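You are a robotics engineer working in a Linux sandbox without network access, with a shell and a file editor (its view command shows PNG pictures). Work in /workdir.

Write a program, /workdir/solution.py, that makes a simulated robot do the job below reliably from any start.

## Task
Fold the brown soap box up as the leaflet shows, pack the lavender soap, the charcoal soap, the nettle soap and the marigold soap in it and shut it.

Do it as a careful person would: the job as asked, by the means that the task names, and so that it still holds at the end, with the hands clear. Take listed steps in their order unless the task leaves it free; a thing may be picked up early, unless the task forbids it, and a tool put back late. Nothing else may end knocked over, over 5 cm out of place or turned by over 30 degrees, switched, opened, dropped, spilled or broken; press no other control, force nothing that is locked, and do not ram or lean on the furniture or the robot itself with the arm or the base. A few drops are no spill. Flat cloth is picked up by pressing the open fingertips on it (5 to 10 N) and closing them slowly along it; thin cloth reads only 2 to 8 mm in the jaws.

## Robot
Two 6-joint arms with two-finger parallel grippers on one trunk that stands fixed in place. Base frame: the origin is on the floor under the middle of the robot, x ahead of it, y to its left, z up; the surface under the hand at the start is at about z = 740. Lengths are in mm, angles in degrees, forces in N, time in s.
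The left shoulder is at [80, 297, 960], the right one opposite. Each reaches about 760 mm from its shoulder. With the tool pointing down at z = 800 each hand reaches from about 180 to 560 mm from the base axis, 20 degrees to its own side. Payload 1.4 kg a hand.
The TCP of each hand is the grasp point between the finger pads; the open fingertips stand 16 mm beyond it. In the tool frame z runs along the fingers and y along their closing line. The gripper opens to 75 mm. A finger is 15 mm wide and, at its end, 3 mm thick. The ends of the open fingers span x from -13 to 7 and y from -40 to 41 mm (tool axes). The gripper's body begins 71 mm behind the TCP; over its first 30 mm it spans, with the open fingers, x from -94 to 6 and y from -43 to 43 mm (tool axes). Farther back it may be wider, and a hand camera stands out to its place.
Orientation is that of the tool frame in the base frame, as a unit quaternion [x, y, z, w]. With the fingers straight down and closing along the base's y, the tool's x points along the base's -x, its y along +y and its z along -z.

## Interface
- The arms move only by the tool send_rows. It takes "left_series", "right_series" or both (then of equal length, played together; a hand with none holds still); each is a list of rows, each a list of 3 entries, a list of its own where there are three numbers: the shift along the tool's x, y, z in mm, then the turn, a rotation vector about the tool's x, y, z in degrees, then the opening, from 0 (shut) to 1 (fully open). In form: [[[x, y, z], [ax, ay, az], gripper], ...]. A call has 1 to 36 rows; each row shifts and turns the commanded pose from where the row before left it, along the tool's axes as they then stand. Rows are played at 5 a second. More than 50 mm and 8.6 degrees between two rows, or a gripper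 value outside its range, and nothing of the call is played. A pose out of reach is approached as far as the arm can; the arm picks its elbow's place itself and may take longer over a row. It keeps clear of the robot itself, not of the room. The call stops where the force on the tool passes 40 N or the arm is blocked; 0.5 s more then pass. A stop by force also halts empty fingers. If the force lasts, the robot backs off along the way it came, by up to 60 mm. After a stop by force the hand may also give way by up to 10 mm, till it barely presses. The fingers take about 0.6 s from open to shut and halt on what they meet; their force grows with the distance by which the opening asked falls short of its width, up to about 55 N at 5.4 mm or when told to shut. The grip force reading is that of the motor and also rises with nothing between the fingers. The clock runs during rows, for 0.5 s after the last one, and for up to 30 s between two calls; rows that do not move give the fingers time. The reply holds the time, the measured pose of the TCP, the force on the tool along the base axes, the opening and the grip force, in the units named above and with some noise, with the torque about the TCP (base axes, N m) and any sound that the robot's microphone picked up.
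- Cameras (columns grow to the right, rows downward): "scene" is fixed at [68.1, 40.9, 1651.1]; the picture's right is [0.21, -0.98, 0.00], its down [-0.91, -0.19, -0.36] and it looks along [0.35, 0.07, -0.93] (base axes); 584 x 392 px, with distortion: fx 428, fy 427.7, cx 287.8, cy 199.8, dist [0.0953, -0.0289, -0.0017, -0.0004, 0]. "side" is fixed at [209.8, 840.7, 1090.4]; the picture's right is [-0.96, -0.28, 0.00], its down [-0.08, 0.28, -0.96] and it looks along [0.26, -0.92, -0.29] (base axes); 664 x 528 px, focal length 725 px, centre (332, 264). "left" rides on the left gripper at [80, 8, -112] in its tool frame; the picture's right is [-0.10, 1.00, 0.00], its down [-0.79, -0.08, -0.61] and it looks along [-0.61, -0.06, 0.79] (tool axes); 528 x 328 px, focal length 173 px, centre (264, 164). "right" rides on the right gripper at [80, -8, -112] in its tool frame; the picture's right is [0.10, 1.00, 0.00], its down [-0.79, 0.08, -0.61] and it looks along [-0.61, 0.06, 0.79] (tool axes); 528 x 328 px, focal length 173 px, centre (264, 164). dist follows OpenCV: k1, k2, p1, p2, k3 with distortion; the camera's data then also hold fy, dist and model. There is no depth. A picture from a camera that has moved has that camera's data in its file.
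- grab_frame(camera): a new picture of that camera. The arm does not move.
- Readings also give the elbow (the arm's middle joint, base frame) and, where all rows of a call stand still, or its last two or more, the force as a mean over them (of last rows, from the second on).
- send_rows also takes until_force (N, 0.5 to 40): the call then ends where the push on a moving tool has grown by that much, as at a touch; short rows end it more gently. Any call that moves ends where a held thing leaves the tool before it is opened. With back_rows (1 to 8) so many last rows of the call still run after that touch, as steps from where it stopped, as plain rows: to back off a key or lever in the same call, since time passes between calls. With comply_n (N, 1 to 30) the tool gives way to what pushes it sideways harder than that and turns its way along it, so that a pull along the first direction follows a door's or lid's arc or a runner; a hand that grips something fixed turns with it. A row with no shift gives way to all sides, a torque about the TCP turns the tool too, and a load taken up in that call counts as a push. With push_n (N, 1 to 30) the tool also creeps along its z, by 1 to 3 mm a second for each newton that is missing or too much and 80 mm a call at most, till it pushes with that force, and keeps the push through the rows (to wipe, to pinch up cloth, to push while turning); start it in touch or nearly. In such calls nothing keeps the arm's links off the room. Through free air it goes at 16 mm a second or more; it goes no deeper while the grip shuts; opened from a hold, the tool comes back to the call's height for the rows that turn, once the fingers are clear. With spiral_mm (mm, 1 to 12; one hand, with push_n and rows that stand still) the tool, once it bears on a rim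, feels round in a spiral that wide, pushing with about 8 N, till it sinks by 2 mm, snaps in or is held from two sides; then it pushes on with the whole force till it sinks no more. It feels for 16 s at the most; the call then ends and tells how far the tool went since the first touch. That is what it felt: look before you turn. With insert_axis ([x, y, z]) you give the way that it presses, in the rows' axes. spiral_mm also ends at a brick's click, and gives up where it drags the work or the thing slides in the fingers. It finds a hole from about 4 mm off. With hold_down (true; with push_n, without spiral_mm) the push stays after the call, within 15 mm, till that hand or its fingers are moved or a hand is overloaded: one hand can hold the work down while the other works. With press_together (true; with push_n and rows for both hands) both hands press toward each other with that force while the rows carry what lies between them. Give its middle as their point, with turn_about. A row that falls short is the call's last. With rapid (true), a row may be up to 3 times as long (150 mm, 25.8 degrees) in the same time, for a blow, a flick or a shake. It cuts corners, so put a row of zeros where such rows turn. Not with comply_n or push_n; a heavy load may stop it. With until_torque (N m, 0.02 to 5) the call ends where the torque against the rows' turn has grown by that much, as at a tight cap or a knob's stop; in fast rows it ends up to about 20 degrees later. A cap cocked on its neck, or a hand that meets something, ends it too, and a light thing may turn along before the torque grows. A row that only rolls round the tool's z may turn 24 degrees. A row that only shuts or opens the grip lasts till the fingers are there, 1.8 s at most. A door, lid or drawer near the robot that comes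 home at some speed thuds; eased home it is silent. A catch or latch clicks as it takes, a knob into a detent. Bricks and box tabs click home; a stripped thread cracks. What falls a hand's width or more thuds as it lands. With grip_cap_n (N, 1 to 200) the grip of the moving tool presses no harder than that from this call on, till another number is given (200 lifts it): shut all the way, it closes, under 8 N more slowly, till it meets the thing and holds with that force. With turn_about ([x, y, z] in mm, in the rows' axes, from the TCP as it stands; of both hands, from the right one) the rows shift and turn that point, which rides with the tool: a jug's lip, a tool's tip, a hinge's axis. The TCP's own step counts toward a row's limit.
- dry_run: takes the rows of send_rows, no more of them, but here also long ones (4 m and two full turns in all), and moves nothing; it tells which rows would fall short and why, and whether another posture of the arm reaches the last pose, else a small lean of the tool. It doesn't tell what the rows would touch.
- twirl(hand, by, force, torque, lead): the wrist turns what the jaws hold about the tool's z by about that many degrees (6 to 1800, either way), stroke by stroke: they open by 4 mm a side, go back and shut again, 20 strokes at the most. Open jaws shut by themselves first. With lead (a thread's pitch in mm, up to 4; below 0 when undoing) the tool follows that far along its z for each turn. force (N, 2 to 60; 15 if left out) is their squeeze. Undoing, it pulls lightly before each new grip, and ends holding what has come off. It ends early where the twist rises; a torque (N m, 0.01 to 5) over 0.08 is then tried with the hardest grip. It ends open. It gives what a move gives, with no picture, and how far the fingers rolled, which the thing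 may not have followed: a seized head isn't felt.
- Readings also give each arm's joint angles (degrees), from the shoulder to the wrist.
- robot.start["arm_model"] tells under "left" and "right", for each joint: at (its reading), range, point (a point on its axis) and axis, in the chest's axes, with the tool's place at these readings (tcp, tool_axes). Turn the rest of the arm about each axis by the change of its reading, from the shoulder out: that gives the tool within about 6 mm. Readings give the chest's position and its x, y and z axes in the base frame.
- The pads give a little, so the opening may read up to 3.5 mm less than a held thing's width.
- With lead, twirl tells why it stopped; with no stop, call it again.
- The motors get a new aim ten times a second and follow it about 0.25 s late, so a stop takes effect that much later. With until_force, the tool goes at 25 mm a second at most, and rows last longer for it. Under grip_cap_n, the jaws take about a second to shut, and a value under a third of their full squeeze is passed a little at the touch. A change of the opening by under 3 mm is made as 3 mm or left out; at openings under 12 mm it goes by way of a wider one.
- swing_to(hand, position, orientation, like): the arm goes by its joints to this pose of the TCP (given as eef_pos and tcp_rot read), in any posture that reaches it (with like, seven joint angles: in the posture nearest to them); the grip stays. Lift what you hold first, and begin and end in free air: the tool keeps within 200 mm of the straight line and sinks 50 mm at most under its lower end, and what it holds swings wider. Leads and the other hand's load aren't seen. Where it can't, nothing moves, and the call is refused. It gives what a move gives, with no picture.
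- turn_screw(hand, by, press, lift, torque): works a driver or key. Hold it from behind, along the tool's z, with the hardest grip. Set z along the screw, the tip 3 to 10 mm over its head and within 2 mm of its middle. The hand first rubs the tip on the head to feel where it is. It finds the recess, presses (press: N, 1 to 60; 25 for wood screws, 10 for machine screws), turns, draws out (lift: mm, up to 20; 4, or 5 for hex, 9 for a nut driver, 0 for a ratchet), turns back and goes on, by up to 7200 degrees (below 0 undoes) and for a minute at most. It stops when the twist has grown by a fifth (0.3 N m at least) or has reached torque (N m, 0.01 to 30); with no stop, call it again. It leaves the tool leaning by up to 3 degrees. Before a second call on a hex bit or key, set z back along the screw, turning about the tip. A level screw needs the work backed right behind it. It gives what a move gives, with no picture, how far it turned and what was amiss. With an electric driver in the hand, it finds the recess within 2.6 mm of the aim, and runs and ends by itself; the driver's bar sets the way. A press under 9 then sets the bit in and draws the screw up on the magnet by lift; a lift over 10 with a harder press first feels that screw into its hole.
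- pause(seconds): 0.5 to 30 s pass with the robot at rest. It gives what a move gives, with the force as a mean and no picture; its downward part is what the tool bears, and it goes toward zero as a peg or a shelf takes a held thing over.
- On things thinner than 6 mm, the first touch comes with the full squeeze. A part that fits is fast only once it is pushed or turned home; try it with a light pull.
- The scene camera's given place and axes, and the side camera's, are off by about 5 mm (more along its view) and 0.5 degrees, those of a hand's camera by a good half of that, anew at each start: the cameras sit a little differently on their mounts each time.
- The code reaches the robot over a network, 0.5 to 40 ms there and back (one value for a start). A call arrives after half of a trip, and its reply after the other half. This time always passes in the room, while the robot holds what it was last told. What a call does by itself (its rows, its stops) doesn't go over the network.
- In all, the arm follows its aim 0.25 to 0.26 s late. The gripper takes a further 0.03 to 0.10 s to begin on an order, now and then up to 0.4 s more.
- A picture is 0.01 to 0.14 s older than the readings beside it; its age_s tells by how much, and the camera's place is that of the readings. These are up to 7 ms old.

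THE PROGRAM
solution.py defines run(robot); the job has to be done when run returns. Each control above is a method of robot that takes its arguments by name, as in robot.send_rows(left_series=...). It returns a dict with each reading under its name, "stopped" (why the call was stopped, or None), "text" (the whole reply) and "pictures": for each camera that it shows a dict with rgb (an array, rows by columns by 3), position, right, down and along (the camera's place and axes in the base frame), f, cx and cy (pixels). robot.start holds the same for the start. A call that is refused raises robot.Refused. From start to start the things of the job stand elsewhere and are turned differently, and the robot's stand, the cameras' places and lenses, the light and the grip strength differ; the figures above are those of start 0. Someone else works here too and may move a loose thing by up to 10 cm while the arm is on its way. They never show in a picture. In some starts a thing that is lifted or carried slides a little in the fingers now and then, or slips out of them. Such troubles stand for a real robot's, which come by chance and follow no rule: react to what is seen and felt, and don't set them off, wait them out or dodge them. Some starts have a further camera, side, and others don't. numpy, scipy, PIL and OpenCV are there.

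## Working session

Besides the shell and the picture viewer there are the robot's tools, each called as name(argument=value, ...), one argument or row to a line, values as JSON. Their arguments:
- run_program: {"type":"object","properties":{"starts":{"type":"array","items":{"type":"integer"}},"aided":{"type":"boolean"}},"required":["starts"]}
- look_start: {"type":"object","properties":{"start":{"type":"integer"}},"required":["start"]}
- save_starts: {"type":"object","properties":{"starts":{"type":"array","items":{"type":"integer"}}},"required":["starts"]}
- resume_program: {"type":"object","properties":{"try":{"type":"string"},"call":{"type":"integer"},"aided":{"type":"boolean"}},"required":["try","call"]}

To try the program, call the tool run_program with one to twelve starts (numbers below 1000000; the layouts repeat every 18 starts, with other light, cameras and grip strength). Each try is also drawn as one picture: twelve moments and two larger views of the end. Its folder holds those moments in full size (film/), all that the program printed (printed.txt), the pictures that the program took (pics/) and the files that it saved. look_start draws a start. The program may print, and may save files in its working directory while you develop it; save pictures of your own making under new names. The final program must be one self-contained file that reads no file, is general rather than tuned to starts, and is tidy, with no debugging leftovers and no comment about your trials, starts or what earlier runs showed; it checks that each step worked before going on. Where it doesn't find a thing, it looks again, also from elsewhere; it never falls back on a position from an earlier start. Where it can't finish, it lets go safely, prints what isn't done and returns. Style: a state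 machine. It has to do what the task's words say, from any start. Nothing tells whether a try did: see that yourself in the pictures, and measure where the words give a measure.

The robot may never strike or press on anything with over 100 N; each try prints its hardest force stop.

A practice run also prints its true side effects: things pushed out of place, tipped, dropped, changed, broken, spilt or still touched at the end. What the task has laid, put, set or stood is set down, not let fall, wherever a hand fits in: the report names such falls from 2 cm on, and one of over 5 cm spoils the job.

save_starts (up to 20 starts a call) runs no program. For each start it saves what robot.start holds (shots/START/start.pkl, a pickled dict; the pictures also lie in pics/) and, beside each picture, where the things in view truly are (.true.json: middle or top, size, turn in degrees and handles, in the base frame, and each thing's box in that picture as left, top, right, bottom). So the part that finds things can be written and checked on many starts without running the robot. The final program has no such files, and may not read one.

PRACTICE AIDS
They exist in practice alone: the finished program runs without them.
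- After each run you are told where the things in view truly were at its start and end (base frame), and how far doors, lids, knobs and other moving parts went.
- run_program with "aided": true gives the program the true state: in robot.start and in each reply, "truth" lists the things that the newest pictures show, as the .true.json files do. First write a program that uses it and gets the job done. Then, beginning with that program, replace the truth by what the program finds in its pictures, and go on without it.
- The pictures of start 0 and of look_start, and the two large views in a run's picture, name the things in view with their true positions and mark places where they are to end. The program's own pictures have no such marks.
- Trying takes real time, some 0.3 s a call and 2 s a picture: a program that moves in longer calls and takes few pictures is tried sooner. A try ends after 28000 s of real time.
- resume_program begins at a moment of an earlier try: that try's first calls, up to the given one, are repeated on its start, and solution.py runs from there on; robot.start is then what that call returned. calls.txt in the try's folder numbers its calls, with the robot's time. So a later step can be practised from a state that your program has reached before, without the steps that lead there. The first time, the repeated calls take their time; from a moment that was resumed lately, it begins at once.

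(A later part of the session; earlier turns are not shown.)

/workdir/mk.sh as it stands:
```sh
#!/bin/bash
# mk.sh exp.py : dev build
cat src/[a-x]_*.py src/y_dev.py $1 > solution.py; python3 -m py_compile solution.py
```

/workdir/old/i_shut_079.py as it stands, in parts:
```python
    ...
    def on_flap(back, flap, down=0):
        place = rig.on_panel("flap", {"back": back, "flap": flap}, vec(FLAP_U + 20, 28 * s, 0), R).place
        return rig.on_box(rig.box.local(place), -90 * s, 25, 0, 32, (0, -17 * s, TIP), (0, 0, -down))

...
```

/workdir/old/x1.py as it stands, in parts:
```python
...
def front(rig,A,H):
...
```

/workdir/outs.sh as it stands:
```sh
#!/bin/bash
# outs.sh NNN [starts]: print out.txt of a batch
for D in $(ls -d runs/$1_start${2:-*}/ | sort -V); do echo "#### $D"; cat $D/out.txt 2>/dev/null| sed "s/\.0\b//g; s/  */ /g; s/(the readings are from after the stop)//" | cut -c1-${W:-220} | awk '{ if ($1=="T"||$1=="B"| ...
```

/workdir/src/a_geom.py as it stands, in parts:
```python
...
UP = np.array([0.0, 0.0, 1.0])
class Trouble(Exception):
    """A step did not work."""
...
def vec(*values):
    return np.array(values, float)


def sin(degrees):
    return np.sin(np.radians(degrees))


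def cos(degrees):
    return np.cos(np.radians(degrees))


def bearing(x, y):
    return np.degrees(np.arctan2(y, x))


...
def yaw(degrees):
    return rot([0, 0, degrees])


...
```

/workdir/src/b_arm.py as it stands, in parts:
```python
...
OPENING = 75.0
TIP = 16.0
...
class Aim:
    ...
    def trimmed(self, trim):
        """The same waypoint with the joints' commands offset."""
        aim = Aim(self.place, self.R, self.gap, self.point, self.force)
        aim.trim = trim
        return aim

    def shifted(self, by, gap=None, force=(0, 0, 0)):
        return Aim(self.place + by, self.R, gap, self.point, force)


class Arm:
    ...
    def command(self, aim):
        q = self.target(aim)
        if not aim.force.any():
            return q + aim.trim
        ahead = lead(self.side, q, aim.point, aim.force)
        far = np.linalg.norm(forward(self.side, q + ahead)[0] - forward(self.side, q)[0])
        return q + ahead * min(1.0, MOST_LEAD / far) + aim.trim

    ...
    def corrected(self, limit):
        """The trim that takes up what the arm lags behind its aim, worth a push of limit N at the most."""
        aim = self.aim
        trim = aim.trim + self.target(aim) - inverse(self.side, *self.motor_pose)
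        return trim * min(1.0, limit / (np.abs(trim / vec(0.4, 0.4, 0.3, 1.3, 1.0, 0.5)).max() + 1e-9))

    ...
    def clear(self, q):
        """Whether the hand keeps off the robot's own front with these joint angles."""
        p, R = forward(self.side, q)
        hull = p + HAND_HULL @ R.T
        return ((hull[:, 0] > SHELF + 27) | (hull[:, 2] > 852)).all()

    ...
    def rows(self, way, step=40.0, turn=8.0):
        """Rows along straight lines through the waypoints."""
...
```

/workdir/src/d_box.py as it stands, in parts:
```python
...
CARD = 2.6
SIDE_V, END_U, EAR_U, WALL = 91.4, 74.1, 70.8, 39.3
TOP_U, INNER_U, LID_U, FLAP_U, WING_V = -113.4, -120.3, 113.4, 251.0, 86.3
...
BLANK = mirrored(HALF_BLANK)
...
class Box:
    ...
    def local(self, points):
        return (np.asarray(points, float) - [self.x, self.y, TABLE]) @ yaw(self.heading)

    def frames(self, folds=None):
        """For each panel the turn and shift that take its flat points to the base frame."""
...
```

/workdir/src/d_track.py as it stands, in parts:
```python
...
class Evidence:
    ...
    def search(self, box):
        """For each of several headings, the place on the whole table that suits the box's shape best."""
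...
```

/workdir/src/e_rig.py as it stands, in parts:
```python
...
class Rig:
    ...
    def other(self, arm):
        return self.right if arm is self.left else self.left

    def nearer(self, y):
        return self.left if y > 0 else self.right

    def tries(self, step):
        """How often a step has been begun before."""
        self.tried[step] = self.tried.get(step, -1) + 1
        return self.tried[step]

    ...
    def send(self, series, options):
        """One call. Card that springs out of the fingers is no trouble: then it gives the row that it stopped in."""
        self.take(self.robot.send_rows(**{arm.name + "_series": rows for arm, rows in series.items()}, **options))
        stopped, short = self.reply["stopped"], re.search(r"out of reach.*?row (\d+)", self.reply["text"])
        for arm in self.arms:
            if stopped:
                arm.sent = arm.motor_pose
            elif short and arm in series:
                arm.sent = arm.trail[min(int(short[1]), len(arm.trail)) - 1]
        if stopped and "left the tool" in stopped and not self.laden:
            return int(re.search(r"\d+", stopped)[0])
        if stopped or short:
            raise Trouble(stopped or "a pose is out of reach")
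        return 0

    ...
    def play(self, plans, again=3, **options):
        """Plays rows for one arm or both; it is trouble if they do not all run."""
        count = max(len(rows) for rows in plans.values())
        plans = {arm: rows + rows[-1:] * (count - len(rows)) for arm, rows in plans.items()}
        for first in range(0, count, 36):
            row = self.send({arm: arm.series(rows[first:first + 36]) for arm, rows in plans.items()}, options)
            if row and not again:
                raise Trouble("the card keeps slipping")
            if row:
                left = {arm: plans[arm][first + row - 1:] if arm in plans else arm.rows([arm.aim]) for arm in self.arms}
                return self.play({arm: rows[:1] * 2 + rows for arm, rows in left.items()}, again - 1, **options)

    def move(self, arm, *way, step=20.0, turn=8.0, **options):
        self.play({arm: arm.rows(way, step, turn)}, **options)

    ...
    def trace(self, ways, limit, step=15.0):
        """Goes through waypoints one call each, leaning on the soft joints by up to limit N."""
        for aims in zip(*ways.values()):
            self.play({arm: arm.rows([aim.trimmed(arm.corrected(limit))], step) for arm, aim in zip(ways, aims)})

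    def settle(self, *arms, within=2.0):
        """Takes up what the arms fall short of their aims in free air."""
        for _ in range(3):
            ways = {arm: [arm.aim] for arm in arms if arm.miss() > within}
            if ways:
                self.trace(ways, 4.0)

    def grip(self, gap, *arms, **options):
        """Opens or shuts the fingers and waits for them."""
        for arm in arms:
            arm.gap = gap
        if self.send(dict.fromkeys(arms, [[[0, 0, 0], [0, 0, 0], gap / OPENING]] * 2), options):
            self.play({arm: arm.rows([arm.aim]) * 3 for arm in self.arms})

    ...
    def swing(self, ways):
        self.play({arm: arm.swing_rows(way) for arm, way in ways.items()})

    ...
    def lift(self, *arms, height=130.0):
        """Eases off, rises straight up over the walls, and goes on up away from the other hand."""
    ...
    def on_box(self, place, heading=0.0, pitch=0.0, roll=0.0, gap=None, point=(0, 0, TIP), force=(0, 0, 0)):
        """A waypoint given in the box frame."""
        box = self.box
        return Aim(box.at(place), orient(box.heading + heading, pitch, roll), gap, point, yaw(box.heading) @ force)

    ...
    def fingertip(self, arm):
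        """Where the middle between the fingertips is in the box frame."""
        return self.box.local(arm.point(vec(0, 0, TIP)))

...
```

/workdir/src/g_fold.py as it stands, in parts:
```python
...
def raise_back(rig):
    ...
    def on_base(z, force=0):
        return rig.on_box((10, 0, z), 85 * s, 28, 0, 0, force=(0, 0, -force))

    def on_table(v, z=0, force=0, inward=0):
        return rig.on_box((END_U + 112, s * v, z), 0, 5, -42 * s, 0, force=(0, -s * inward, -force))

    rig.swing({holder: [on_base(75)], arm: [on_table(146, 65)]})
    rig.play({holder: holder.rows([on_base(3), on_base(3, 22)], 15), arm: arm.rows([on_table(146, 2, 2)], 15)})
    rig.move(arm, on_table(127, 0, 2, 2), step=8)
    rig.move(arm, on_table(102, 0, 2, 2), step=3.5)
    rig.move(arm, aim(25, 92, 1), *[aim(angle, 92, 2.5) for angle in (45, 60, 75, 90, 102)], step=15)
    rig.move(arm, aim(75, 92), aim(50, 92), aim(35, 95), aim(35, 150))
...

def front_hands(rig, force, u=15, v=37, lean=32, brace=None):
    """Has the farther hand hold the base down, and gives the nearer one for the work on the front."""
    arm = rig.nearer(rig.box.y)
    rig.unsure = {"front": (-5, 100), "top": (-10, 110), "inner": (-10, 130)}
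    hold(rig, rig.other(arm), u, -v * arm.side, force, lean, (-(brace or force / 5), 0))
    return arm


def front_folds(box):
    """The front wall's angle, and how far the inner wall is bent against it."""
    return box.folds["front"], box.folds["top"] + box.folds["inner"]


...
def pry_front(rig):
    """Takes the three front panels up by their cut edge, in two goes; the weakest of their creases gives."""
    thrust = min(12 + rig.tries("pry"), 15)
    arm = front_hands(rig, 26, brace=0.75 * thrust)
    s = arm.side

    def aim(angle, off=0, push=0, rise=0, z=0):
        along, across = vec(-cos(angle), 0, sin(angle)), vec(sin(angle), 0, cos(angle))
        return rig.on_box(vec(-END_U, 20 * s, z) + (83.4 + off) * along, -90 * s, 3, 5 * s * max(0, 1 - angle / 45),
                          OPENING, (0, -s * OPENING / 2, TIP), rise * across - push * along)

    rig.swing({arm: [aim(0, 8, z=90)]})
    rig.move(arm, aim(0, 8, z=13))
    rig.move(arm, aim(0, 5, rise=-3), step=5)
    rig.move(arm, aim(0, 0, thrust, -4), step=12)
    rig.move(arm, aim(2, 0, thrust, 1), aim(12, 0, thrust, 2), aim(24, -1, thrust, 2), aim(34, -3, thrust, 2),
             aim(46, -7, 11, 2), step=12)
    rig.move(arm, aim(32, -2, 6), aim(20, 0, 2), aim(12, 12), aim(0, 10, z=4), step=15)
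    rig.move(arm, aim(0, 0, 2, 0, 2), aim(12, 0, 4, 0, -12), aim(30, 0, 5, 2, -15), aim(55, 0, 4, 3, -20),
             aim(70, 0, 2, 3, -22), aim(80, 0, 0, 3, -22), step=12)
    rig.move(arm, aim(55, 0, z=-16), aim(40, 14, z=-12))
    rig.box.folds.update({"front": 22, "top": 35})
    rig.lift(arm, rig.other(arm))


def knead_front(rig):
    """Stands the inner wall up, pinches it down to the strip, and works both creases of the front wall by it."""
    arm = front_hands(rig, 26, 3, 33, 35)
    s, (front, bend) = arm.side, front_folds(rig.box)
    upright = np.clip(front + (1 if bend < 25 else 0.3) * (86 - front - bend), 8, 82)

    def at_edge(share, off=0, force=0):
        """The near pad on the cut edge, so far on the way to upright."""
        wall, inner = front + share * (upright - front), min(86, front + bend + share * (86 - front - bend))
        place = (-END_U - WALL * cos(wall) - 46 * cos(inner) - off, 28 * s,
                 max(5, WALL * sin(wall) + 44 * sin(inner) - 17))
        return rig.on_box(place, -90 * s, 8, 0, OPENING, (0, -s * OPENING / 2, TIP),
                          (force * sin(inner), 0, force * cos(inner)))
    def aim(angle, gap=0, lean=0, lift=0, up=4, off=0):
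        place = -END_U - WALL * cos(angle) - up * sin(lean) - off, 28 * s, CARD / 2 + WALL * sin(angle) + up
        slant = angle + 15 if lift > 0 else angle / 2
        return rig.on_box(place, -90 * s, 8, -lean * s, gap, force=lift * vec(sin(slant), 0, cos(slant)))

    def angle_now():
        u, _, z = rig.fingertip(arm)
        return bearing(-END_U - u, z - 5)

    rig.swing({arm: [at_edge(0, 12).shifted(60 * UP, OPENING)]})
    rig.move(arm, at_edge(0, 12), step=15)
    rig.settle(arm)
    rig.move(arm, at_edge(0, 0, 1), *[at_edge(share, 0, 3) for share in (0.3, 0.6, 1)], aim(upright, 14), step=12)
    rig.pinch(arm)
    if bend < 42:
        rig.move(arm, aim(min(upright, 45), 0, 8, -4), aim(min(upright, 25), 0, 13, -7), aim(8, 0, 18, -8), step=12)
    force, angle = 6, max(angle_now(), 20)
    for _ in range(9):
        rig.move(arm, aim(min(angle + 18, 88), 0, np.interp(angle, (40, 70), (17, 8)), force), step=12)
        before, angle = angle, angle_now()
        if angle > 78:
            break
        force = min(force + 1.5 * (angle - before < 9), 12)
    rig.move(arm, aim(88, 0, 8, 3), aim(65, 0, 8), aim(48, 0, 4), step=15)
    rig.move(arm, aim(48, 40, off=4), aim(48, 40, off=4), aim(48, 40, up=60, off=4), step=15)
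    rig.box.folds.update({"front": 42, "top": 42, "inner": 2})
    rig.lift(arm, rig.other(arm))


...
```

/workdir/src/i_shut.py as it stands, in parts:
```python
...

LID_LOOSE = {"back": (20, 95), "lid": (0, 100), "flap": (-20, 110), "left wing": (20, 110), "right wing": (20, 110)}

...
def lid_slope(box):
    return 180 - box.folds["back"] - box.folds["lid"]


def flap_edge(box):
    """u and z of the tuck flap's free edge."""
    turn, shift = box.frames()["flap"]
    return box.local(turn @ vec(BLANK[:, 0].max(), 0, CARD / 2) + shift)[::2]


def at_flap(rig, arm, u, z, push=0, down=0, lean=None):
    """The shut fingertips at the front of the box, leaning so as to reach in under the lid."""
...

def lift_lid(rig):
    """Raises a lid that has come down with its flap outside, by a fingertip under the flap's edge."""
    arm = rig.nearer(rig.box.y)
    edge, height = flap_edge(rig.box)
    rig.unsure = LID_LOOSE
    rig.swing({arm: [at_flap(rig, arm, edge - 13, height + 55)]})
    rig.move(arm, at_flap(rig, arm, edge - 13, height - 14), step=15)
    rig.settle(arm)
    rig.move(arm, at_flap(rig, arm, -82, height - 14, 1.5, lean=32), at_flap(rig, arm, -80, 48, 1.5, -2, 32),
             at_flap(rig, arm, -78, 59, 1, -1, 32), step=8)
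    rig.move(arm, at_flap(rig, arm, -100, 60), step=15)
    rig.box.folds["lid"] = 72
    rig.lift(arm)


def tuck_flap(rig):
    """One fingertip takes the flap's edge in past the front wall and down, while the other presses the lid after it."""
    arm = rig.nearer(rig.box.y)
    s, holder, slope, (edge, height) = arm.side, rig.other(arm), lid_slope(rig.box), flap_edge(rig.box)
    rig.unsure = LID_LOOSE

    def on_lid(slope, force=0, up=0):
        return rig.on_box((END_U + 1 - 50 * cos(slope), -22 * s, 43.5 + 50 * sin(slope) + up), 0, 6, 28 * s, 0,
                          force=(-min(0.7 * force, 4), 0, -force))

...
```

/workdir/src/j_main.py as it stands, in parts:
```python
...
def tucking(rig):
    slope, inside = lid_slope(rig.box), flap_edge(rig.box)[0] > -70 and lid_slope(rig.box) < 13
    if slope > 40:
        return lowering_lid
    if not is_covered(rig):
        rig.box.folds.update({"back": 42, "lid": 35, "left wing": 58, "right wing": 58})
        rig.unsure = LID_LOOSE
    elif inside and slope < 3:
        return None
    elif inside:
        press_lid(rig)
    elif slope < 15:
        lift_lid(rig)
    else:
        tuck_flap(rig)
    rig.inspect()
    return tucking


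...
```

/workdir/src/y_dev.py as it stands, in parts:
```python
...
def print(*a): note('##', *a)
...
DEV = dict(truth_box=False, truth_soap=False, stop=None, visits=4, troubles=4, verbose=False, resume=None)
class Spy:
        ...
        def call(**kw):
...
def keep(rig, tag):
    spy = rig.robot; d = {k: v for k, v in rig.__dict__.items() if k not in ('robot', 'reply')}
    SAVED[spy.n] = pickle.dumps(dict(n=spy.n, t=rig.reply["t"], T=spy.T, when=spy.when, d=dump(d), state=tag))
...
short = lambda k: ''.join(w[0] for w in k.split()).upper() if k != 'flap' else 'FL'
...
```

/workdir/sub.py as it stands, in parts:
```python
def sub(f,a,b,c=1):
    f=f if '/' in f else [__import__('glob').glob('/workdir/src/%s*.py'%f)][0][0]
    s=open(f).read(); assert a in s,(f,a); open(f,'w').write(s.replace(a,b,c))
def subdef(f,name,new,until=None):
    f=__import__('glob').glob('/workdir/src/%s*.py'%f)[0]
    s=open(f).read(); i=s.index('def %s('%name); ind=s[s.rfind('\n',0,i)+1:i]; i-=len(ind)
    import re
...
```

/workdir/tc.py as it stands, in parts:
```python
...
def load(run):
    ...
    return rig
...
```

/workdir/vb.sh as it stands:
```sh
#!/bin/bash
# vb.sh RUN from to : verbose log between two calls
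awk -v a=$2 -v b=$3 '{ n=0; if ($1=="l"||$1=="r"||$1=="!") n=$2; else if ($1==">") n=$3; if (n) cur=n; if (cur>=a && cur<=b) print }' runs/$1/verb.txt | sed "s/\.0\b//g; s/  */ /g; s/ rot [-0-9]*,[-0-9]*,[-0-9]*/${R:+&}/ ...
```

```bash
cd /workdir; cat sub.py; grep -n "FLAP_U\|^WALL\|^END_U" src/d_box.py | head -5; python3 - <<'EOF'
from sub import *
subdef('i_','flap_edge','''def on_flap(box, radius=FLAP_LENGTH):
    """u and z of the tuck flap, so far from its crease."""
    turn, shift = box.frames()["flap"]
    return box.local(turn @ vec(FLAP_U + radius, 0, CARD / 2) + shift)[::2]
''')
sub('i_','LID_LOOSE = {','FLAP_LENGTH = BLANK[:, 0].max() - FLAP_U\nLID_LOOSE = {')
subdef('i_','lift_lid','''def lift_lid(rig):
    """Raises a lid that has come down too far with its flap outside, by a fingertip under the flap's edge."""
    arm = rig.nearer(rig.box.y)
    (edge, height), top = on_flap(rig.box), 67 + 3 * min(rig.tries("lift"), 2)
    rig.unsure = LID_LOOSE
    rig.swing({arm: [at_flap(rig, arm, edge - 13, height + 55, 12)]})
    rig.move(arm, at_flap(rig, arm, edge - 13, height - 14, 12), step=15)
    rig.settle(arm)
    rig.move(arm, at_flap(rig, arm, -82, height - 14, 32, 1.5), at_flap(rig, arm, -80, max(48, height - 10), 32, 1.5, 2),
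             at_flap(rig, arm, -75, top, 32, 1, 1), step=8)
    rig.move(arm, at_flap(rig, arm, -100, top, 12), step=15)
    rig.box.folds["lid"] = 70
    rig.lift(arm)
''')
subdef('i_','at_flap','''def at_flap(rig, arm, u, z, lean, push=0, up=0):
    """The shut fingertips at the front of the box, leaning so as to reach in under the lid."""
    for less in range(0, 31, 3):
        aim = rig.on_box((u, 22 * arm.side, z), -90 * arm.side, 24, (lean - less) * arm.side, 0, force=(push, 0, up))
        if arm.clear(arm.command(aim)):
            break
    return aim
''')
subdef('i_','tuck_flap','''def on_lid(rig, arm, radius, slope, force=0, pull=0, up=0):
    """The shut fingertips on the lid, so far from its hinge."""
    place = END_U + 8 - radius * cos(slope), 22 * arm.side, 44.5 + radius * sin(slope) + up
    return rig.on_box(place, 0, 6, -28 * arm.side, 0, force=(-pull, 0, -force))


def enter_box(rig, arm, holder):
    """While the holder bears on the lid's hinge, a fingertip turns the flap in and goes down behind the front wall."""
    slope, crease = lid_slope(rig.box), on_flap(rig.box, 0)
    first = rig.box.folds["flap"] - slope
    last = max(first + 15, np.degrees(np.arccos(np.clip((crease[0] + 54) / FLAP_LENGTH, 0, 0.5))))

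    def at_edge(share, push=0, off=0):
        droop = first + share * (last - first)
        (u, z), lean = crease - FLAP_LENGTH * vec(cos(droop), sin(droop)), np.interp(droop, (35, 75), (5, 25))
        return at_flap(rig, arm, u - (25 - lean) / 5 - off, max(z - 10, 57), lean, push, push / 5)

    rig.swing({holder: [on_lid(rig, holder, 27, slope, up=55)]})
    rig.move(holder, on_lid(rig, holder, 27, slope, up=8))
    rig.swing({arm: [at_edge(0, off=12).shifted(50 * UP, 0)]})
    rig.move(arm, at_edge(0, off=12), step=15)
    rig.settle(arm, holder, within=1.5)
    for share in (0, 0.3, 0.55, 0.8, 1, 1):
        rig.play({holder: holder.rows([on_lid(rig, holder, 27, slope, 4 + 5 * share, 2 + 3 * share)], 6),
                  arm: arm.rows([at_edge(share, 1 + 3.5 * share).trimmed(arm.corrected(3))], 10)})
    for u in (-54, -48):
        rig.trace({arm: [at_flap(rig, arm, u, 53, 25, 4.5)]}, 3, 8)
        rig.move(arm, at_flap(rig, arm, u, 42, 25, 4.5), step=6)
        if rig.fingertip(arm)[2] < 44.5:
            rig.move(arm, at_flap(rig, arm, -54, 35, 25, 4, -1), step=6)
        if rig.fingertip(arm)[2] < 41.5:
            return True
    return False


def tuck_flap(rig):
    """Presses the lid down so that its flap slides into the box along a finger of the other hand."""
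    arm = rig.nearer(rig.box.y)
    holder, slope = rig.other(arm), lid_slope(rig.box)
    rig.unsure = LID_LOOSE

    def slope_now():
        u, _, z = rig.fingertip(holder)
        return bearing(END_U + 8 - u, z - 44.5)

    tucked = enter_box(rig, arm, holder)
    if tucked:
        rig.move(arm, at_flap(rig, arm, -58, 35, 25, 1.5, -1.5))
        rig.move(holder, holder.aim.shifted(0 * UP), holder.aim.shifted(14 * UP), on_lid(rig, holder, 80, slope, up=12))
        for force in (3, 6, 9, 12, 15):
            rig.move(holder, on_lid(rig, holder, 80, 9, force), step=6)
            if slope_now() < 9:
                break
        tucked = slope_now() < 12.5
        rig.move(holder, on_lid(rig, holder, 80, slope_now(), 6 * tucked))
        rig.move(arm, at_flap(rig, arm, -59, 38, 25), step=15)
    rig.move(arm, at_flap(rig, arm, -68, 55, 25), at_flap(rig, arm, -90, 72, 15), step=12)
    if tucked:
        rig.move(holder, on_lid(rig, holder, 80, 0, 5), step=6)
        rig.box.folds.update({"back": 89, "lid": 90, "flap": 90})
    rig.lift(arm, holder)
''')
sub('j_','flap_edge(rig.box)[0]','on_flap(rig.box)[0]')
sub('j_','elif slope < 15:','elif slope < 19:')
# raise_back hover
sub('g_','''    def on_table(v, z=0, force=0, inward=0):
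        return rig.on_box((END_U + 112, s * v, z), 0, 5, -42 * s, 0, force=(0, -s * inward, -force))

    rig.swing({holder: [on_base(75)], arm: [on_table(146, 65)]})
    rig.play({holder: holder.rows([on_base(3), on_base(3, 22)], 15), arm: arm.rows([on_table(146, 2, 2)], 15)})
    rig.move(arm, on_table(127, 0, 2, 2), step=8)
    rig.move(arm, on_table(102, 0, 2, 2), step=3.5)
''','''    def over_table(v, z=4.5):
        return rig.on_box((END_U + 112, s * v, z), 0, 5, -42 * s, 0)

    rig.swing({holder: [on_base(75)], arm: [over_table(140, 65)]})
    rig.play({holder: holder.rows([on_base(3), on_base(3, 22)], 15), arm: arm.rows([over_table(140, 8)], 15)})
    rig.trace({arm: [over_table(v) for v in (135, 130, 125, 120, 114, 108, 102)]}, 3, 3)
''')
# knead
sub('g_','''        slant = angle + 15 if lift > 0 else angle / 2
''','''        slant = angle + 15 if lift > 0 else angle - 10
''')
sub('g_','''    if bend < 42:
        rig.move(arm, aim(min(upright, 45), 0, 8, -4), aim(min(upright, 25), 0, 13, -7), aim(8, 0, 18, -8), step=12)
''','''    if bend < 42:
        braced, angle = holder.aim, angle_now()
        rig.move(holder, braced.shifted(0 * UP, force=yaw(rig.box.heading) @ vec(3, 0, -26)))
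        for force in (5, 7, 8.5, 10, 11, 12):
            if angle > 50:
                rig.move(arm, aim(angle - 20, 0, 12, -force), step=10)
                angle = angle_now()
        rig.move(arm, aim(min(angle, 25), 0, 14, -7), aim(8, 0, 18, -8), step=12)
        rig.move(holder, braced)
''')
sub('g_','''    s, (front, bend) = arm.side, front_folds(rig.box)
    upright =''','''    s, holder, (front, bend) = arm.side, rig.other(arm), front_folds(rig.box)
    upright =''')
sub('g_','''    rig.box.folds.update({"front": 42, "top": 42, "inner": 2})
    rig.lift(arm, rig.other(arm))''','''    rig.box.folds.update({"front": 42, "top": 42, "inner": 2})
    rig.lift(arm, holder)''')
# pry
sub('g_','''def front_hands(rig, force, u=15, v=37, lean=32, brace=None):
    """Has the farther hand hold the base down, and gives the nearer one for the work on the front."""
    arm = rig.nearer(rig.box.y)
''','''def front_hands(rig, force, u=15, v=37, lean=32, brace=None, swap=False):
    """Has the farther hand hold the base down, and gives the nearer one for the work on the front."""
    arm = rig.nearer(-rig.box.y if swap else rig.box.y)
''')
sub('g_','''    thrust = min(12 + rig.tries("pry"), 15)
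    arm = front_hands(rig, 26, brace=0.75 * thrust)
''','''    tries = rig.tries("pry")
    thrust = min(12 + tries / 2, 15)
    arm = front_hands(rig, 26, brace=0.75 * thrust, swap=tries % 2)
''')
sub('g_','''OPENING, (0, -s * OPENING / 2, TIP), rise * across - push * along)''','''OPENING, (0, -s * OPENING / 2, TIP), rise * across - push * (along + vec(0, 0.15 * s, 0)))''')
# benign shortfalls
sub('e_','''        if stopped and "left the tool" in stopped and not self.laden:
            return int(re.search(r"\\d+", stopped)[0])
''','''        if stopped and "left the tool" in stopped and not self.laden:
            return int(re.search(r"\\d+", stopped)[0])
        if short and not stopped and re.search(r"short by [0-2] mm and [0-6] degree", self.reply["text"]):
            return int(short[1])
''')
sub('e_','''"""One call. Card that springs out of the fingers is no trouble: then it gives the row that it stopped in."""''','''"""One call. Where it only ends because card sprang out of the fingers or the wrist lagged, it gives that row."""''')
sub('e_','''            arm.gap = gap
        if self.send''','''            arm.gap, arm.trail = gap, [arm.sent]
        if self.send''')
sub('e_','raise Trouble("the card keeps slipping")','raise Trouble("the move keeps being cut short")')
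EOF
grep -n "flap_edge\|at_flap(" src/*.py | grep -v "^src/i_shut" ; python3 -m pyflakes --version 2>/dev/null; awk 'length>120' src/[a-x]_*.py
```

```text
def sub(f,a,b,c=1):
    f=f if '/' in f else [__import__('glob').glob('/workdir/src/%s*.py'%f)][0][0]
    s=open(f).read(); assert a in s,(f,a); open(f,'w').write(s.replace(a,b,c))
def subdef(f,name,new,until=None):
    f=__import__('glob').glob('/workdir/src/%s*.py'%f)[0]
    s=open(f).read(); i=s.index('def %s('%name); ind=s[s.rfind('\n',0,i)+1:i]; i-=len(ind)
    import re
    m=re.search(r'\n\n+(?=%s\S)'%(' {0,%d}'%len(ind)),s[i:]); j=i+m.start() if m else len(s)-1
    open(f,'w').write(s[:i]+new.strip('\n')+s[j:])
7:TOP_U, INNER_U, LID_U, FLAP_U, WING_V = -113.4, -120.3, 113.4, 251.0, 86.3
43:        "lid": ("back", [(LID_U, 0), (LID_U, WING_V), (FLAP_U, WING_V), (FLAP_U, 0)], LID_U, -1),
44:        "flap": ("lid", [(FLAP_U, 0)] + HALF_BLANK[-3:], FLAP_U, -1)}
        return np.where(paper, sample(light, near) - sample(light, far), sample(colour, near) - sample(colour, far)).mean()
        middle, ahead, beyond, face = view.project(points[seen] + np.array([0 * along, along, outward, across])[:, seen])
        """One call. Where it only ends because card sprang out of the fingers or the wrist lagged, it gives that row."""
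    goals = [Soap(soap.name, x, y, 0.0) for across in sides for x, y in free_spots(rig, soap, rig.lane, across)[:320:16]]
    rig.move(arm, at_flap(rig, arm, -82, height - 14, 32, 1.5), at_flap(rig, arm, -80, max(48, height - 10), 32, 1.5, 2),
```

```bash
cd /workdir; python3 - <<'EOF'
from sub import *
sub('e_','''"""One call. Where it only ends because card sprang out of the fingers or the wrist lagged, it gives that row."""''','''"""One call. If it ends only since card sprang out of the fingers or the wrist lagged, it gives that row."""''')
sub('i_','''    rig.move(arm, at_flap(rig, arm, -82, height - 14, 32, 1.5), at_flap(rig, arm, -80, max(48, height - 10), 32, 1.5, 2),
             at_flap(rig, arm, -75, top, 32, 1, 1), step=8)
''','''    ways = (-82, height - 14, 32, 1.5), (-80, max(48, height - 10), 32, 1.5, 2), (-75, top, 32, 1, 1)
    rig.move(arm, *[at_flap(rig, arm, *way) for way in ways], step=8)
''')
EOF
cat > e.py <<'EOF'
CAMS = lambda arm, n: (('side','scene') if 'side' in SPY[0].start['pictures'] else ('scene',)) if arm.side < 0 or n == 1 else ()
DEV.update(troubles=1, resume=[('092_start54',638), ('096_start72',636), ('096_start86',829)], verbose=dict.fromkeys(('tuck_flap',), CAMS), visits=4)
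EOF
./mk.sh e.py; python3 -c "import solution"
```

```text
(no output)
```

resume_program(
  try="092_start54",
  call=638,
  aided=true,
)

```text
start 54: the program crashed; ended at 976 s after 0 calls; force stops 0; side effects: none; picture: runs/097_start54/film.png
truly, at the start (base frame, mm): brown soap box middle [325.0, 96.0, 741.0], turned -82.0 degrees; lavender soap middle [343.0, 277.0, 752.0], turned 17.0 degrees; brown soap box inside top [326.0, 96.0, 743.0], turned -82.0 degrees; charcoal soap middle [444.0, 305.0, 752.0], turned -85.0 degrees; nettle soap middle [276.0, -133.0, 752.0], turned -134.0 degrees; marigold soap middle [426.0, -130.0, 752.0], turned 116.0 degrees; brown soap box right front ear middle [247.0, -28.0, 741.0], turned to 0.0 degrees (shut 90.0, open 0.0); brown soap box right side middle [341.0, -14.0, 741.0], turned to 0.0 degrees (shut 90.0, open 0.0); brown soap box front wall middle [232.0, 82.0, 741.0], turned to -0.0 degrees (shut 90.0, open 0.0); brown soap box wall top middle [209.0, 79.0, 741.0], turned to 0.0 degrees (shut 90.0, open 0.0); brown soap box inner wall middle [187.0, 75.0, 741.0], turned to 0.0 degrees (shut 90.0, open 0.0); brown soap box right back ear middle [433.0, 0.0, 741.0], turned to 0.0 degrees (shut 90.0, open 0.0); brown soap box left side middle [308.0, 206.0, 741.0], turned to 0.0 degrees (shut 90.0, open 0.0); brown soap box left front ear middle [214.0, 192.0, 741.0], turned to 0.0 degrees (shut 90.0, open 0.0); brown soap box back wall middle [417.0, 110.0, 741.0], turned to -0.0 degrees (shut 90.0, open 0.0); brown soap box left back ear middle [400.0, 219.0, 741.0], turned to 0.0 degrees (shut 90.0, open 0.0)
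truly, at the end (base frame, mm): brown soap box middle [362.0, 61.0, 741.0], turned -87.0 degrees; lavender soap middle [395.0, 102.0, 755.0], turned -87.0 degrees; brown soap box inside top [364.0, 62.0, 743.0], turned -87.0 degrees; charcoal soap middle [333.0, 102.0, 755.0], turned -86.0 degrees; nettle soap middle [339.0, 16.0, 755.0], turned -87.0 degrees; marigold soap middle [399.0, 19.0, 755.0], turned -87.0 degrees; gift crate middle [308.0, 500.0, 756.0], turned -90.0 degrees; brown soap box left side middle [356.0, 153.0, 761.0], turned to 89.4 degrees (shut 90.0, open 0.0); brown soap box left lid wing middle [482.0, 162.0, 836.0], turned to 62.9 degrees (shut 90.0, open 0.0); brown soap box left back ear middle [428.0, 135.0, 761.0], turned to 90.4 degrees (shut 90.0, open 0.0); brown soap box wall top middle [291.0, 57.0, 781.0], turned to 84.4 degrees (shut 90.0, open 0.0); brown soap box inner wall middle [295.0, 57.0, 762.0], turned to 94.5 degrees (shut 90.0, open 0.0); brown soap box front wall middle [288.0, 57.0, 761.0], turned to 89.2 degrees (shut 90.0, open 0.0); brown soap box lid middle [498.0, 70.0, 828.0], turned to 21.4 degrees (shut 90.0, open 0.0); brown soap box right side middle [367.0, -30.0, 761.0], turned to 89.8 degrees (shut 90.0, open 0.0); brown soap box lid flap middle [526.0, 71.0, 903.0], turned to 46.6 degrees (shut 90.0, open 0.0)
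truly, parts that move: brown soap box right front ear turns from 90 (shut) to 0 (open) degrees: 0 at the start, 0 to 0 on the way, 0 at the end; brown soap box right side turns from 90 (shut) to 0 (open) degrees: 0 at the start, 0 to 89.8 on the way, 89.8 at the end; brown soap box front wall turns from 90 (shut) to 0 (open) degrees: -0 at the start, -0 to 89.2 on the way, 89.2 at the end; brown soap box wall top turns from 90 (shut) to 0 (open) degrees: 0 at the start, 0 to 84.4 on the way, 84.4 at the end; brown soap box inner wall turns from 90 (shut) to 0 (open) degrees: 0 at the start, 0 to 94.5 on the way, 94.5 at the end; brown soap box right back ear turns from 90 (shut) to 0 (open) degrees: 0 at the start, 0 to 0 on the way, 0 at the end; brown soap box left side turns from 90 (shut) to 0 (open) degrees: 0 at the start, 0 to 89.4 on the way, 89.4 at the end; brown soap box left front ear turns from 90 (shut) to 0 (open) degrees: 0 at the start, 0 to 0 on the way, 0 at the end
Traceback (most recent call last):
  File "solution.py", line 2450, in run
    rig, state = begin(robot, DEV['resume']); patch(rig); visits = {}; troubles = 0; t0 = time.time()
                 ~~~~~^^^^^^^^^^^^^^^^^^^^^^
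  File "solution.py", line 2347, in begin
    resume = min(resume, key=far); note('resume', resume, far(resume))
  File "solution.py", line 2345, in far
    d = undump(pickle.loads(pickle.load(open('/workdir/runs/%s/keep.pkl' % r[0], 'rb'))[r[1]])['d'])
                            ~~~~~~~~~~~~~~~~~~~~~~~~~~~~~~~~~~~~~~~~~~~~~~~~~~~~~~~~~~~^^^^^^
KeyError: 636
```

```bash
cd /workdir; python3 - <<'EOF'
import pickle
for r in ('096_start72','096_start86','096_start85','096_start80'):
    K=pickle.load(open('runs/%s/keep.pkl'%r,'rb')); print(r,[(n,pickle.loads(v)['state'][:7]) for n,v in K.items()][-9:])
EOF
sed -i "s/('096_start72',636), ('096_start86',829)/('096_start72',635), ('096_start86',828)/" e.py; ./mk.sh e.py
```

```text
096_start72 [(565, 'folding'), (591, 'folding'), (613, 'lowerin'), (635, 'tucking'), (662, 'tucking'), (676, 'tucking'), (690, 'tucking'), (717, 'tucking'), (730, 'tucking')]
096_start86 [(751, 'folding'), (787, 'folding'), (808, 'lowerin'), (828, 'tucking'), (853, 'tucking'), (879, 'tucking'), (903, 'tucking'), (929, 'tucking'), (955, 'tucking')]
096_start85 [(270, 'folding'), (285, 'raising'), (320, 'raising'), (339, 'raising'), (356, 'raising'), (374, 'raising'), (394, 'raising'), (412, 'raising'), (430, 'raising')]
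096_start80 [(165, 'folding'), (178, 'folding'), (200, 'folding'), (224, 'easing_'), (244, 'easing_'), (258, 'easing_'), (278, 'easing_'), (299, 'easing_'), (320, 'easing_')]
```

resume_program(
  try="092_start54",
  call=638,
  aided=true,
)

```text
start 54: the program ran to its end; ended at 1162 s after 161 calls; force stops 0; side effects: none; picture: runs/098_start54/film.png
truly, at the start (base frame, mm): brown soap box middle [325.0, 96.0, 741.0], turned -82.0 degrees; lavender soap middle [343.0, 277.0, 752.0], turned 17.0 degrees; brown soap box inside top [326.0, 96.0, 743.0], turned -82.0 degrees; charcoal soap middle [444.0, 305.0, 752.0], turned -85.0 degrees; nettle soap middle [276.0, -133.0, 752.0], turned -134.0 degrees; marigold soap middle [426.0, -130.0, 752.0], turned 116.0 degrees; brown soap box right front ear middle [247.0, -28.0, 741.0], turned to 0.0 degrees (shut 90.0, open 0.0); brown soap box right side middle [341.0, -14.0, 741.0], turned to 0.0 degrees (shut 90.0, open 0.0); brown soap box front wall middle [232.0, 82.0, 741.0], turned to -0.0 degrees (shut 90.0, open 0.0); brown soap box wall top middle [209.0, 79.0, 741.0], turned to 0.0 degrees (shut 90.0, open 0.0); brown soap box inner wall middle [187.0, 75.0, 741.0], turned to 0.0 degrees (shut 90.0, open 0.0); brown soap box right back ear middle [433.0, 0.0, 741.0], turned to 0.0 degrees (shut 90.0, open 0.0); brown soap box left side middle [308.0, 206.0, 741.0], turned to 0.0 degrees (shut 90.0, open 0.0); brown soap box left front ear middle [214.0, 192.0, 741.0], turned to 0.0 degrees (shut 90.0, open 0.0); brown soap box back wall middle [417.0, 110.0, 741.0], turned to -0.0 degrees (shut 90.0, open 0.0); brown soap box left back ear middle [400.0, 219.0, 741.0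], turned to 0.0 degrees (shut 90.0, open 0.0)
truly, at the end (base frame, mm): brown soap box middle [348.0, 66.0, 741.0], turned -92.0 degrees; lavender soap middle [385.0, 103.0, 755.0], turned -92.0 degrees; brown soap box inside top [350.0, 66.0, 743.0], turned -92.0 degrees; charcoal soap middle [324.0, 109.0, 755.0], turned -91.0 degrees; nettle soap middle [322.0, 23.0, 755.0], turned -92.0 degrees; marigold soap middle [382.0, 20.0, 755.0], turned -92.0 degrees; brown soap box left side middle [351.0, 157.0, 761.0], turned to 91.0 degrees (shut 90.0, open 0.0); gift crate middle [308.0, 500.0, 756.0], turned -90.0 degrees; brown soap box left lid wing middle [356.0, 153.0, 763.0], turned to 87.4 degrees (shut 90.0, open 0.0); brown soap box left back ear middle [422.0, 132.0, 760.0], turned to 89.4 degrees (shut 90.0, open 0.0); brown soap box wall top middle [277.0, 68.0, 781.0], turned to 84.4 degrees (shut 90.0, open 0.0); brown soap box inner wall middle [281.0, 68.0, 762.0], turned to 94.5 degrees (shut 90.0, open 0.0); brown soap box front wall middle [274.0, 68.0, 761.0], turned to 89.2 degrees (shut 90.0, open 0.0); brown soap box lid middle [354.0, 66.0, 777.0], turned to 94.5 degrees (shut 90.0, open 0.0); brown soap box lid flap middle [285.0, 68.0, 759.0], turned to 85.3 degrees (shut 90.0, open 0.0); brown soap box back wall middle [423.0, 63.0, 761.0], turned to 88.3 degrees (shut 90.0, open 0.0)
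truly, parts that move: brown soap box right front ear turns from 90 (shut) to 0 (open) degrees: 0 at the start, 0 to 0 on the way, 0 at the end; brown soap box right side turns from 90 (shut) to 0 (open) degrees: 0 at the start, 0 to 89.8 on the way, 89.5 at the end; brown soap box front wall turns from 90 (shut) to 0 (open) degrees: -0 at the start, -0 to 89.3 on the way, 89.2 at the end; brown soap box wall top turns from 90 (shut) to 0 (open) degrees: 0 at the start, 0 to 84.4 on the way, 84.4 at the end; brown soap box inner wall turns from 90 (shut) to 0 (open) degrees: 0 at the start, 0 to 94.5 on the way, 94.5 at the end; brown soap box right back ear turns from 90 (shut) to 0 (open) degrees: 0 at the start, 0 to 91.5 on the way, 89.2 at the end; brown soap box left side turns from 90 (shut) to 0 (open) degrees: 0 at the start, 0 to 92 on the way, 91 at the end; brown soap box left front ear turns from 90 (shut) to 0 (open) degrees: 0 at the start, 0 to 0 on the way, 0 at the end
```

```bash
cd /workdir; ./outs.sh 098; n=$(grep -m1 "> tuck_flap" runs/098_start54/verb.txt | awk '{print $3}'); ./vb.sh 098_start54 $n 900 | sed 's/ w0//; s/ tip / → /'
```

```text
#### runs/098_start54/

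resume ('092_start54', 638) 0.62
 > lower_lid 638 T 360,62,4 F=89 T=84 I=94 B=86 L=65 FL=47 LS=89 LFE=90 LBE=90 LW=86 RS=90 RFE=90 RBE=92 RW=87 
 > tuck_flap 659 T 358,61,3 B=44 L=40 FL=66 LW=65 RW=65 
 > lower_lid 703 T 350,64,2 B=86 L=84 FL=60 LW=89 RW=87 ERR 4,0,0 
 > lift_lid 724 T 355,64,2 B=78 L=65 
 > tuck_flap 737 T 350,66,-1 B=88 L=94 FL=85 ERR LW-25
GAVE UP tucking
 > tuck_flap 659
 r 661 59,-22,113 → 57,-23,112 F -1,-1,2 [BW=85 FW=89 IW=94 LBE=90 LLW=86 L=65 LF=47 RLW=87 RS=90 WT=84 box=358,62,741/3/0]
 r 663 59,-22,66 → 59,-22,69 F 1,0,2 [LS=89]
 l 665 -89,22,139 → -88,23,141 F -3,4,-2
 l 667 -89,22,89 → -88,22,92 F 0,1,2
 l 668 -89,22,89 → -89,22,89 F 0,1,1 
 r 669 59,-22,66 → 60,-23,66 F -5,-2,1
 r 671 59,-22,66 → 57,-21,66 F 1,-1,1
 r 673 59,-22,66 → 59,-23,64 F -5,-2,-1
 r 675 59,-22,58 -2,0,-4 → 54,-23,59 F -2,-3,5 [LF=48]
 l 675 -77,22,89 1,0,0 → -74,21,90 F 0,0,0 
 r 677 59,-22,58 -3,0,-6 → 53,-23,58 F 4,1,6 [BW=86 L=66 LF=60]
 l 677 -73,22,81 2,0,0 → -72,21,82 F -2,1,0 
 r 679 59,-22,58 -4,0,-7 → 52,-23,57 F -2,-3,8 [LF=76]
 l 679 -68,22,76 3,0,1 → -66,21,76 F 0,0,0 
 r 681 59,-22,58 -4,0,-8 → 51,-23,57 F 4,0,9 [LF=86 box=357,62,741/3/0]
 l 681 -61,22,71 4,0,1 → -61,21,71 F 0,-1,2 
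 r 683 59,-22,58 -5,0,-9 → 50,-23,56 F 0,-2,10 [LF=94 box=357,62,741/2/0]
 l 683 -55,22,69 4,0,1 → -56,21,70 F -3,1,1 
 r 685 59,-22,58 -5,0,-9 → 50,-23,57 F 1,-1,11 [LF=96]
 l 685 -55,22,69 4,0,1 → -55,22,69 F -2,-1,0 
 l 687 -54,22,53 4,0,0 → -50,21,56 F -2,0,2 [LLW=87 L=70 LF=112]
 l 689 -54,22,42 4,0,0 → -48,21,47 F -4,3,3 [BW=88 L=73 LF=119]
 l 691 -48,22,53 4,0,0 → -50,22,49 F -2,-1,-7 [L=72 LF=116]
 l 693 -48,22,42 4,0,0 → -48,22,46 F -6,1,1 [L=73 LF=119 box=358,62,741/2/0]
 l 695 -90,22,72 → -91,22,72 F -4,2,-1 [BW=91 LBE=91 L=74 LF=66 box=357,62,741/2/0]
 l 696 -88,57,130 → -88,57,129 F -1,-1,-1 
 r 697 57,-57,130 → 59,-56,128 F 9,5,-1 [BW=64 LLW=65 L=50 RLW=65 box=356,61,741/2/0]
 T 358,61,3 B=44 L=40 FL=66 LW=65 RW=65 
 > lower_lid 703
 l 704 101,148,157 → 98,149,160 F -2,0,-1 
 r 704 99,-148,157 → 99,-151,158 F -8,-3,-2 
 l 705 96,110,137 → 95,111,142 F 1,1,1 
 r 705 96,-110,137 → 93,-112,138 F -9,-5,-1 
 l 706 96,110,137 → 95,110,137 F 0,1,1 
 r 706 96,-110,137 → 97,-110,137 F -9,-5,-2 
 l 707 81,96,137 0,-2,0 → 84,94,134 F 3,1,0 
 r 707 81,-96,137 0,2,0 → 84,-94,136 F 9,2,1 
 l 708 72,90,137 0,-4,0 → 73,90,135 F 0,5,-2 
 r 708 72,-90,137 0,4,0 → 73,-90,136 F 7,-2,1 
 l 709 59,89,137 0,-6,0 → 59,90,136 F 6,5,-1 
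 r 709 59,-89,137 0,6,0 → 60,-89,137 F 11,0,-1 
 l 710 38,89,135 0,-6,0 → 36,89,136 F 4,5,0 
 r 710 38,-89,135 0,6,0 → 37,-89,136 F 4,-4,0 
 l 711 -3,89,112 -1,-7,0 → -2,88,117 F -4,9,-1 
 r 711 -3,-89,112 -1,7,0 → -1,-89,116 F -4,-9,1 
 l 712 -22,90,88 -1,-8,-1 → -25,87,90 F 4,6,2 
 r 712 -22,-90,88 -1,8,-1 → -25,-89,89 F 2,-6,2 
 l 713 -31,90,63 0,-8,-1 → -36,88,62 F -1,8,4 
 r 713 -31,-90,63 0,8,-1 → -37,-89,63 F -5,-11,2 
 l 714 -33,90,51 0,-8,-1 → -31,89,52 F -1,6,3 
 r 714 -33,-90,51 0,8,-1 → -33,-88,52 F 0,-6,2 
 l 715 -33,95,52 → -34,95,51 F 0,-1,0 
 r 715 -33,-95,52 → -35,-95,50 F -3,-1,0 
 l 716 -33,116,52 → -33,114,51 F 1,-1,0 
 r 716 -33,-116,52 → -35,-116,50 F -3,0,-1 
 l 717 -32,151,130 → -35,150,128 F -2,-1,-4 
 r 717 -34,-151,130 → -36,-152,128 F 0,0,-2 
 T 350,64,2 B=86 L=84 FL=60 LW=89 RW=87 ERR 4,0,0 
 > lift_lid 724
 l 725 -98,22,90 → -99,23,92 F 0,1,1 
 l 726 -98,22,21 → -98,21,23 F 0,1,2 
 l 727 -98,22,21 → -99,22,21 F -1,4,4 
 l 728 -75,22,67 1,0,1 → -69,18,72 F 0,0,-2 
 l 729 -100,22,67 → -101,21,68 F -3,4,0 
 l 730 -99,57,130 → -101,57,128 F 0,0,-2 
 T 355,64,2 B=78 L=65 
 > tuck_flap 737
 r 739 61,-22,116 → 57,-23,117 F -5,-4,-1 [BW=78 LBE=90 LLW=89 L=65 LF=61 RLW=87 box=353,64,741/1/0]
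 r 741 61,-22,69 → 60,-22,72 F -6,-4,2 [LS=91]
 l 743 -71,22,152 → -71,23,154 F 3,-1,0
 l 745 -71,22,102 → -72,23,105 F 0,0,1
 l 746 -71,22,102 → -73,23,99 F -3,4,0 
 r 747 61,-22,69 → 59,-23,67 F -4,-1,0
 l 748 -71,22,102 → -71,21,100 F -2,2,-2 
 r 749 61,-22,69 → 63,-20,71 F 6,4,0
 l 750 -71,22,102 → -71,21,101 F 0,-1,-2 
 r 751 61,-22,69 → 61,-21,69 F 1,0,0
 r 753 61,-22,61 -2,0,-4 → 62,-21,62 F 3,2,4 [BW=77 LF=66]
 l 753 -59,22,102 1,0,0 → -55,20,105 F -2,1,-1 
 r 755 61,-22,61 -3,0,-6 → 63,-23,60 F 5,1,5 [BW=78 LF=74]
 l 755 -56,22,96 2,0,0 → -53,20,100 F -3,0,0 
 r 757 61,-22,61 -4,0,-7 → 61,-24,58 F 5,1,6 [LF=87 box=353,64,741/0/0]
 l 757 -52,22,92 3,0,1 → -50,20,92 F -4,3,-2 
 r 759 61,-22,61 -4,0,-8 → 60,-25,56 F 11,2,5 [LF=98 box=349,66,741/-2/0]
 l 759 -48,22,89 4,0,1 → -47,25,89 F -2,1,0 
 r 761 61,-22,61 -5,0,-9 → 60,-26,54 F -1,-3,7 [LF=107]
 l 761 -44,22,87 4,0,1 → -42,25,87 F -1,1,-1 
 r 763 61,-22,61 -5,0,-9 → 60,-26,54 F 4,-1,8
 l 763 -44,22,87 4,0,1 → -42,24,87 F 1,-2,0 
 l 765 -54,22,53 4,0,0 → -52,22,56 F -2,2,3 [BW=85 L=72 LF=116 box=348,65,741/-2/0]
 l 767 -54,22,42 4,0,0 → -50,23,47 F -5,1,3 [BW=84 LLW=88 L=77 LF=119 box=349,65,741/-2/0]
 l 769 -48,22,53 4,0,0 → -50,23,48 F -3,-1,-6
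 l 771 -48,22,42 4,0,0 → -51,24,43 F -6,2,3 [L=78 LF=117 box=349,65,741/-3/0]
 l 773 -54,22,35 4,0,-1 → -53,24,37 F -3,1,3 [BW=85 L=80 LF=114 box=350,65,741/-3/0]
 l 775 -58,22,35 2,0,-2 → -59,22,35 F 1,-1,0 [BW=86 LF=108]
 r 777 19,-22,106 → 18,-23,104 F 4,1,-2 [BW=85]
 r 779 3,-22,57 0,0,-3 → 2,-29,60 F 2,0,7 [L=82 LF=109]
 r 781 3,-22,57 0,0,-6 → 2,-29,59 F 3,-2,8
 r 783 3,-22,57 0,0,-9 → 1,-30,56 F 1,-1,11 [BW=86 L=84 LF=111]
 r 785 3,-22,55 0,0,-6 → 1,-29,56 F -2,-4,8
 l 787 -59,22,38 → -60,22,36 F 3,-1,-4 [LF=110]
 l 789 -90,22,72 → -91,23,71 F -1,-2,-4 [L=85 LF=89 box=348,66,741/-2/0]
 r 791 2,-22,44 0,0,-5 → -2,-28,40 F 2,-1,6 [BW=88 LLW=87 L=94 LF=85]
 l 792 -90,57,130 → -91,57,128 F -1,1,-2 
 r 793 2,-57,130 → 0,-58,126 F 0,1,-2
 T 350,66,-1 B=88 L=94 FL=85 ERR LW-25
GAVE UP tucking
```

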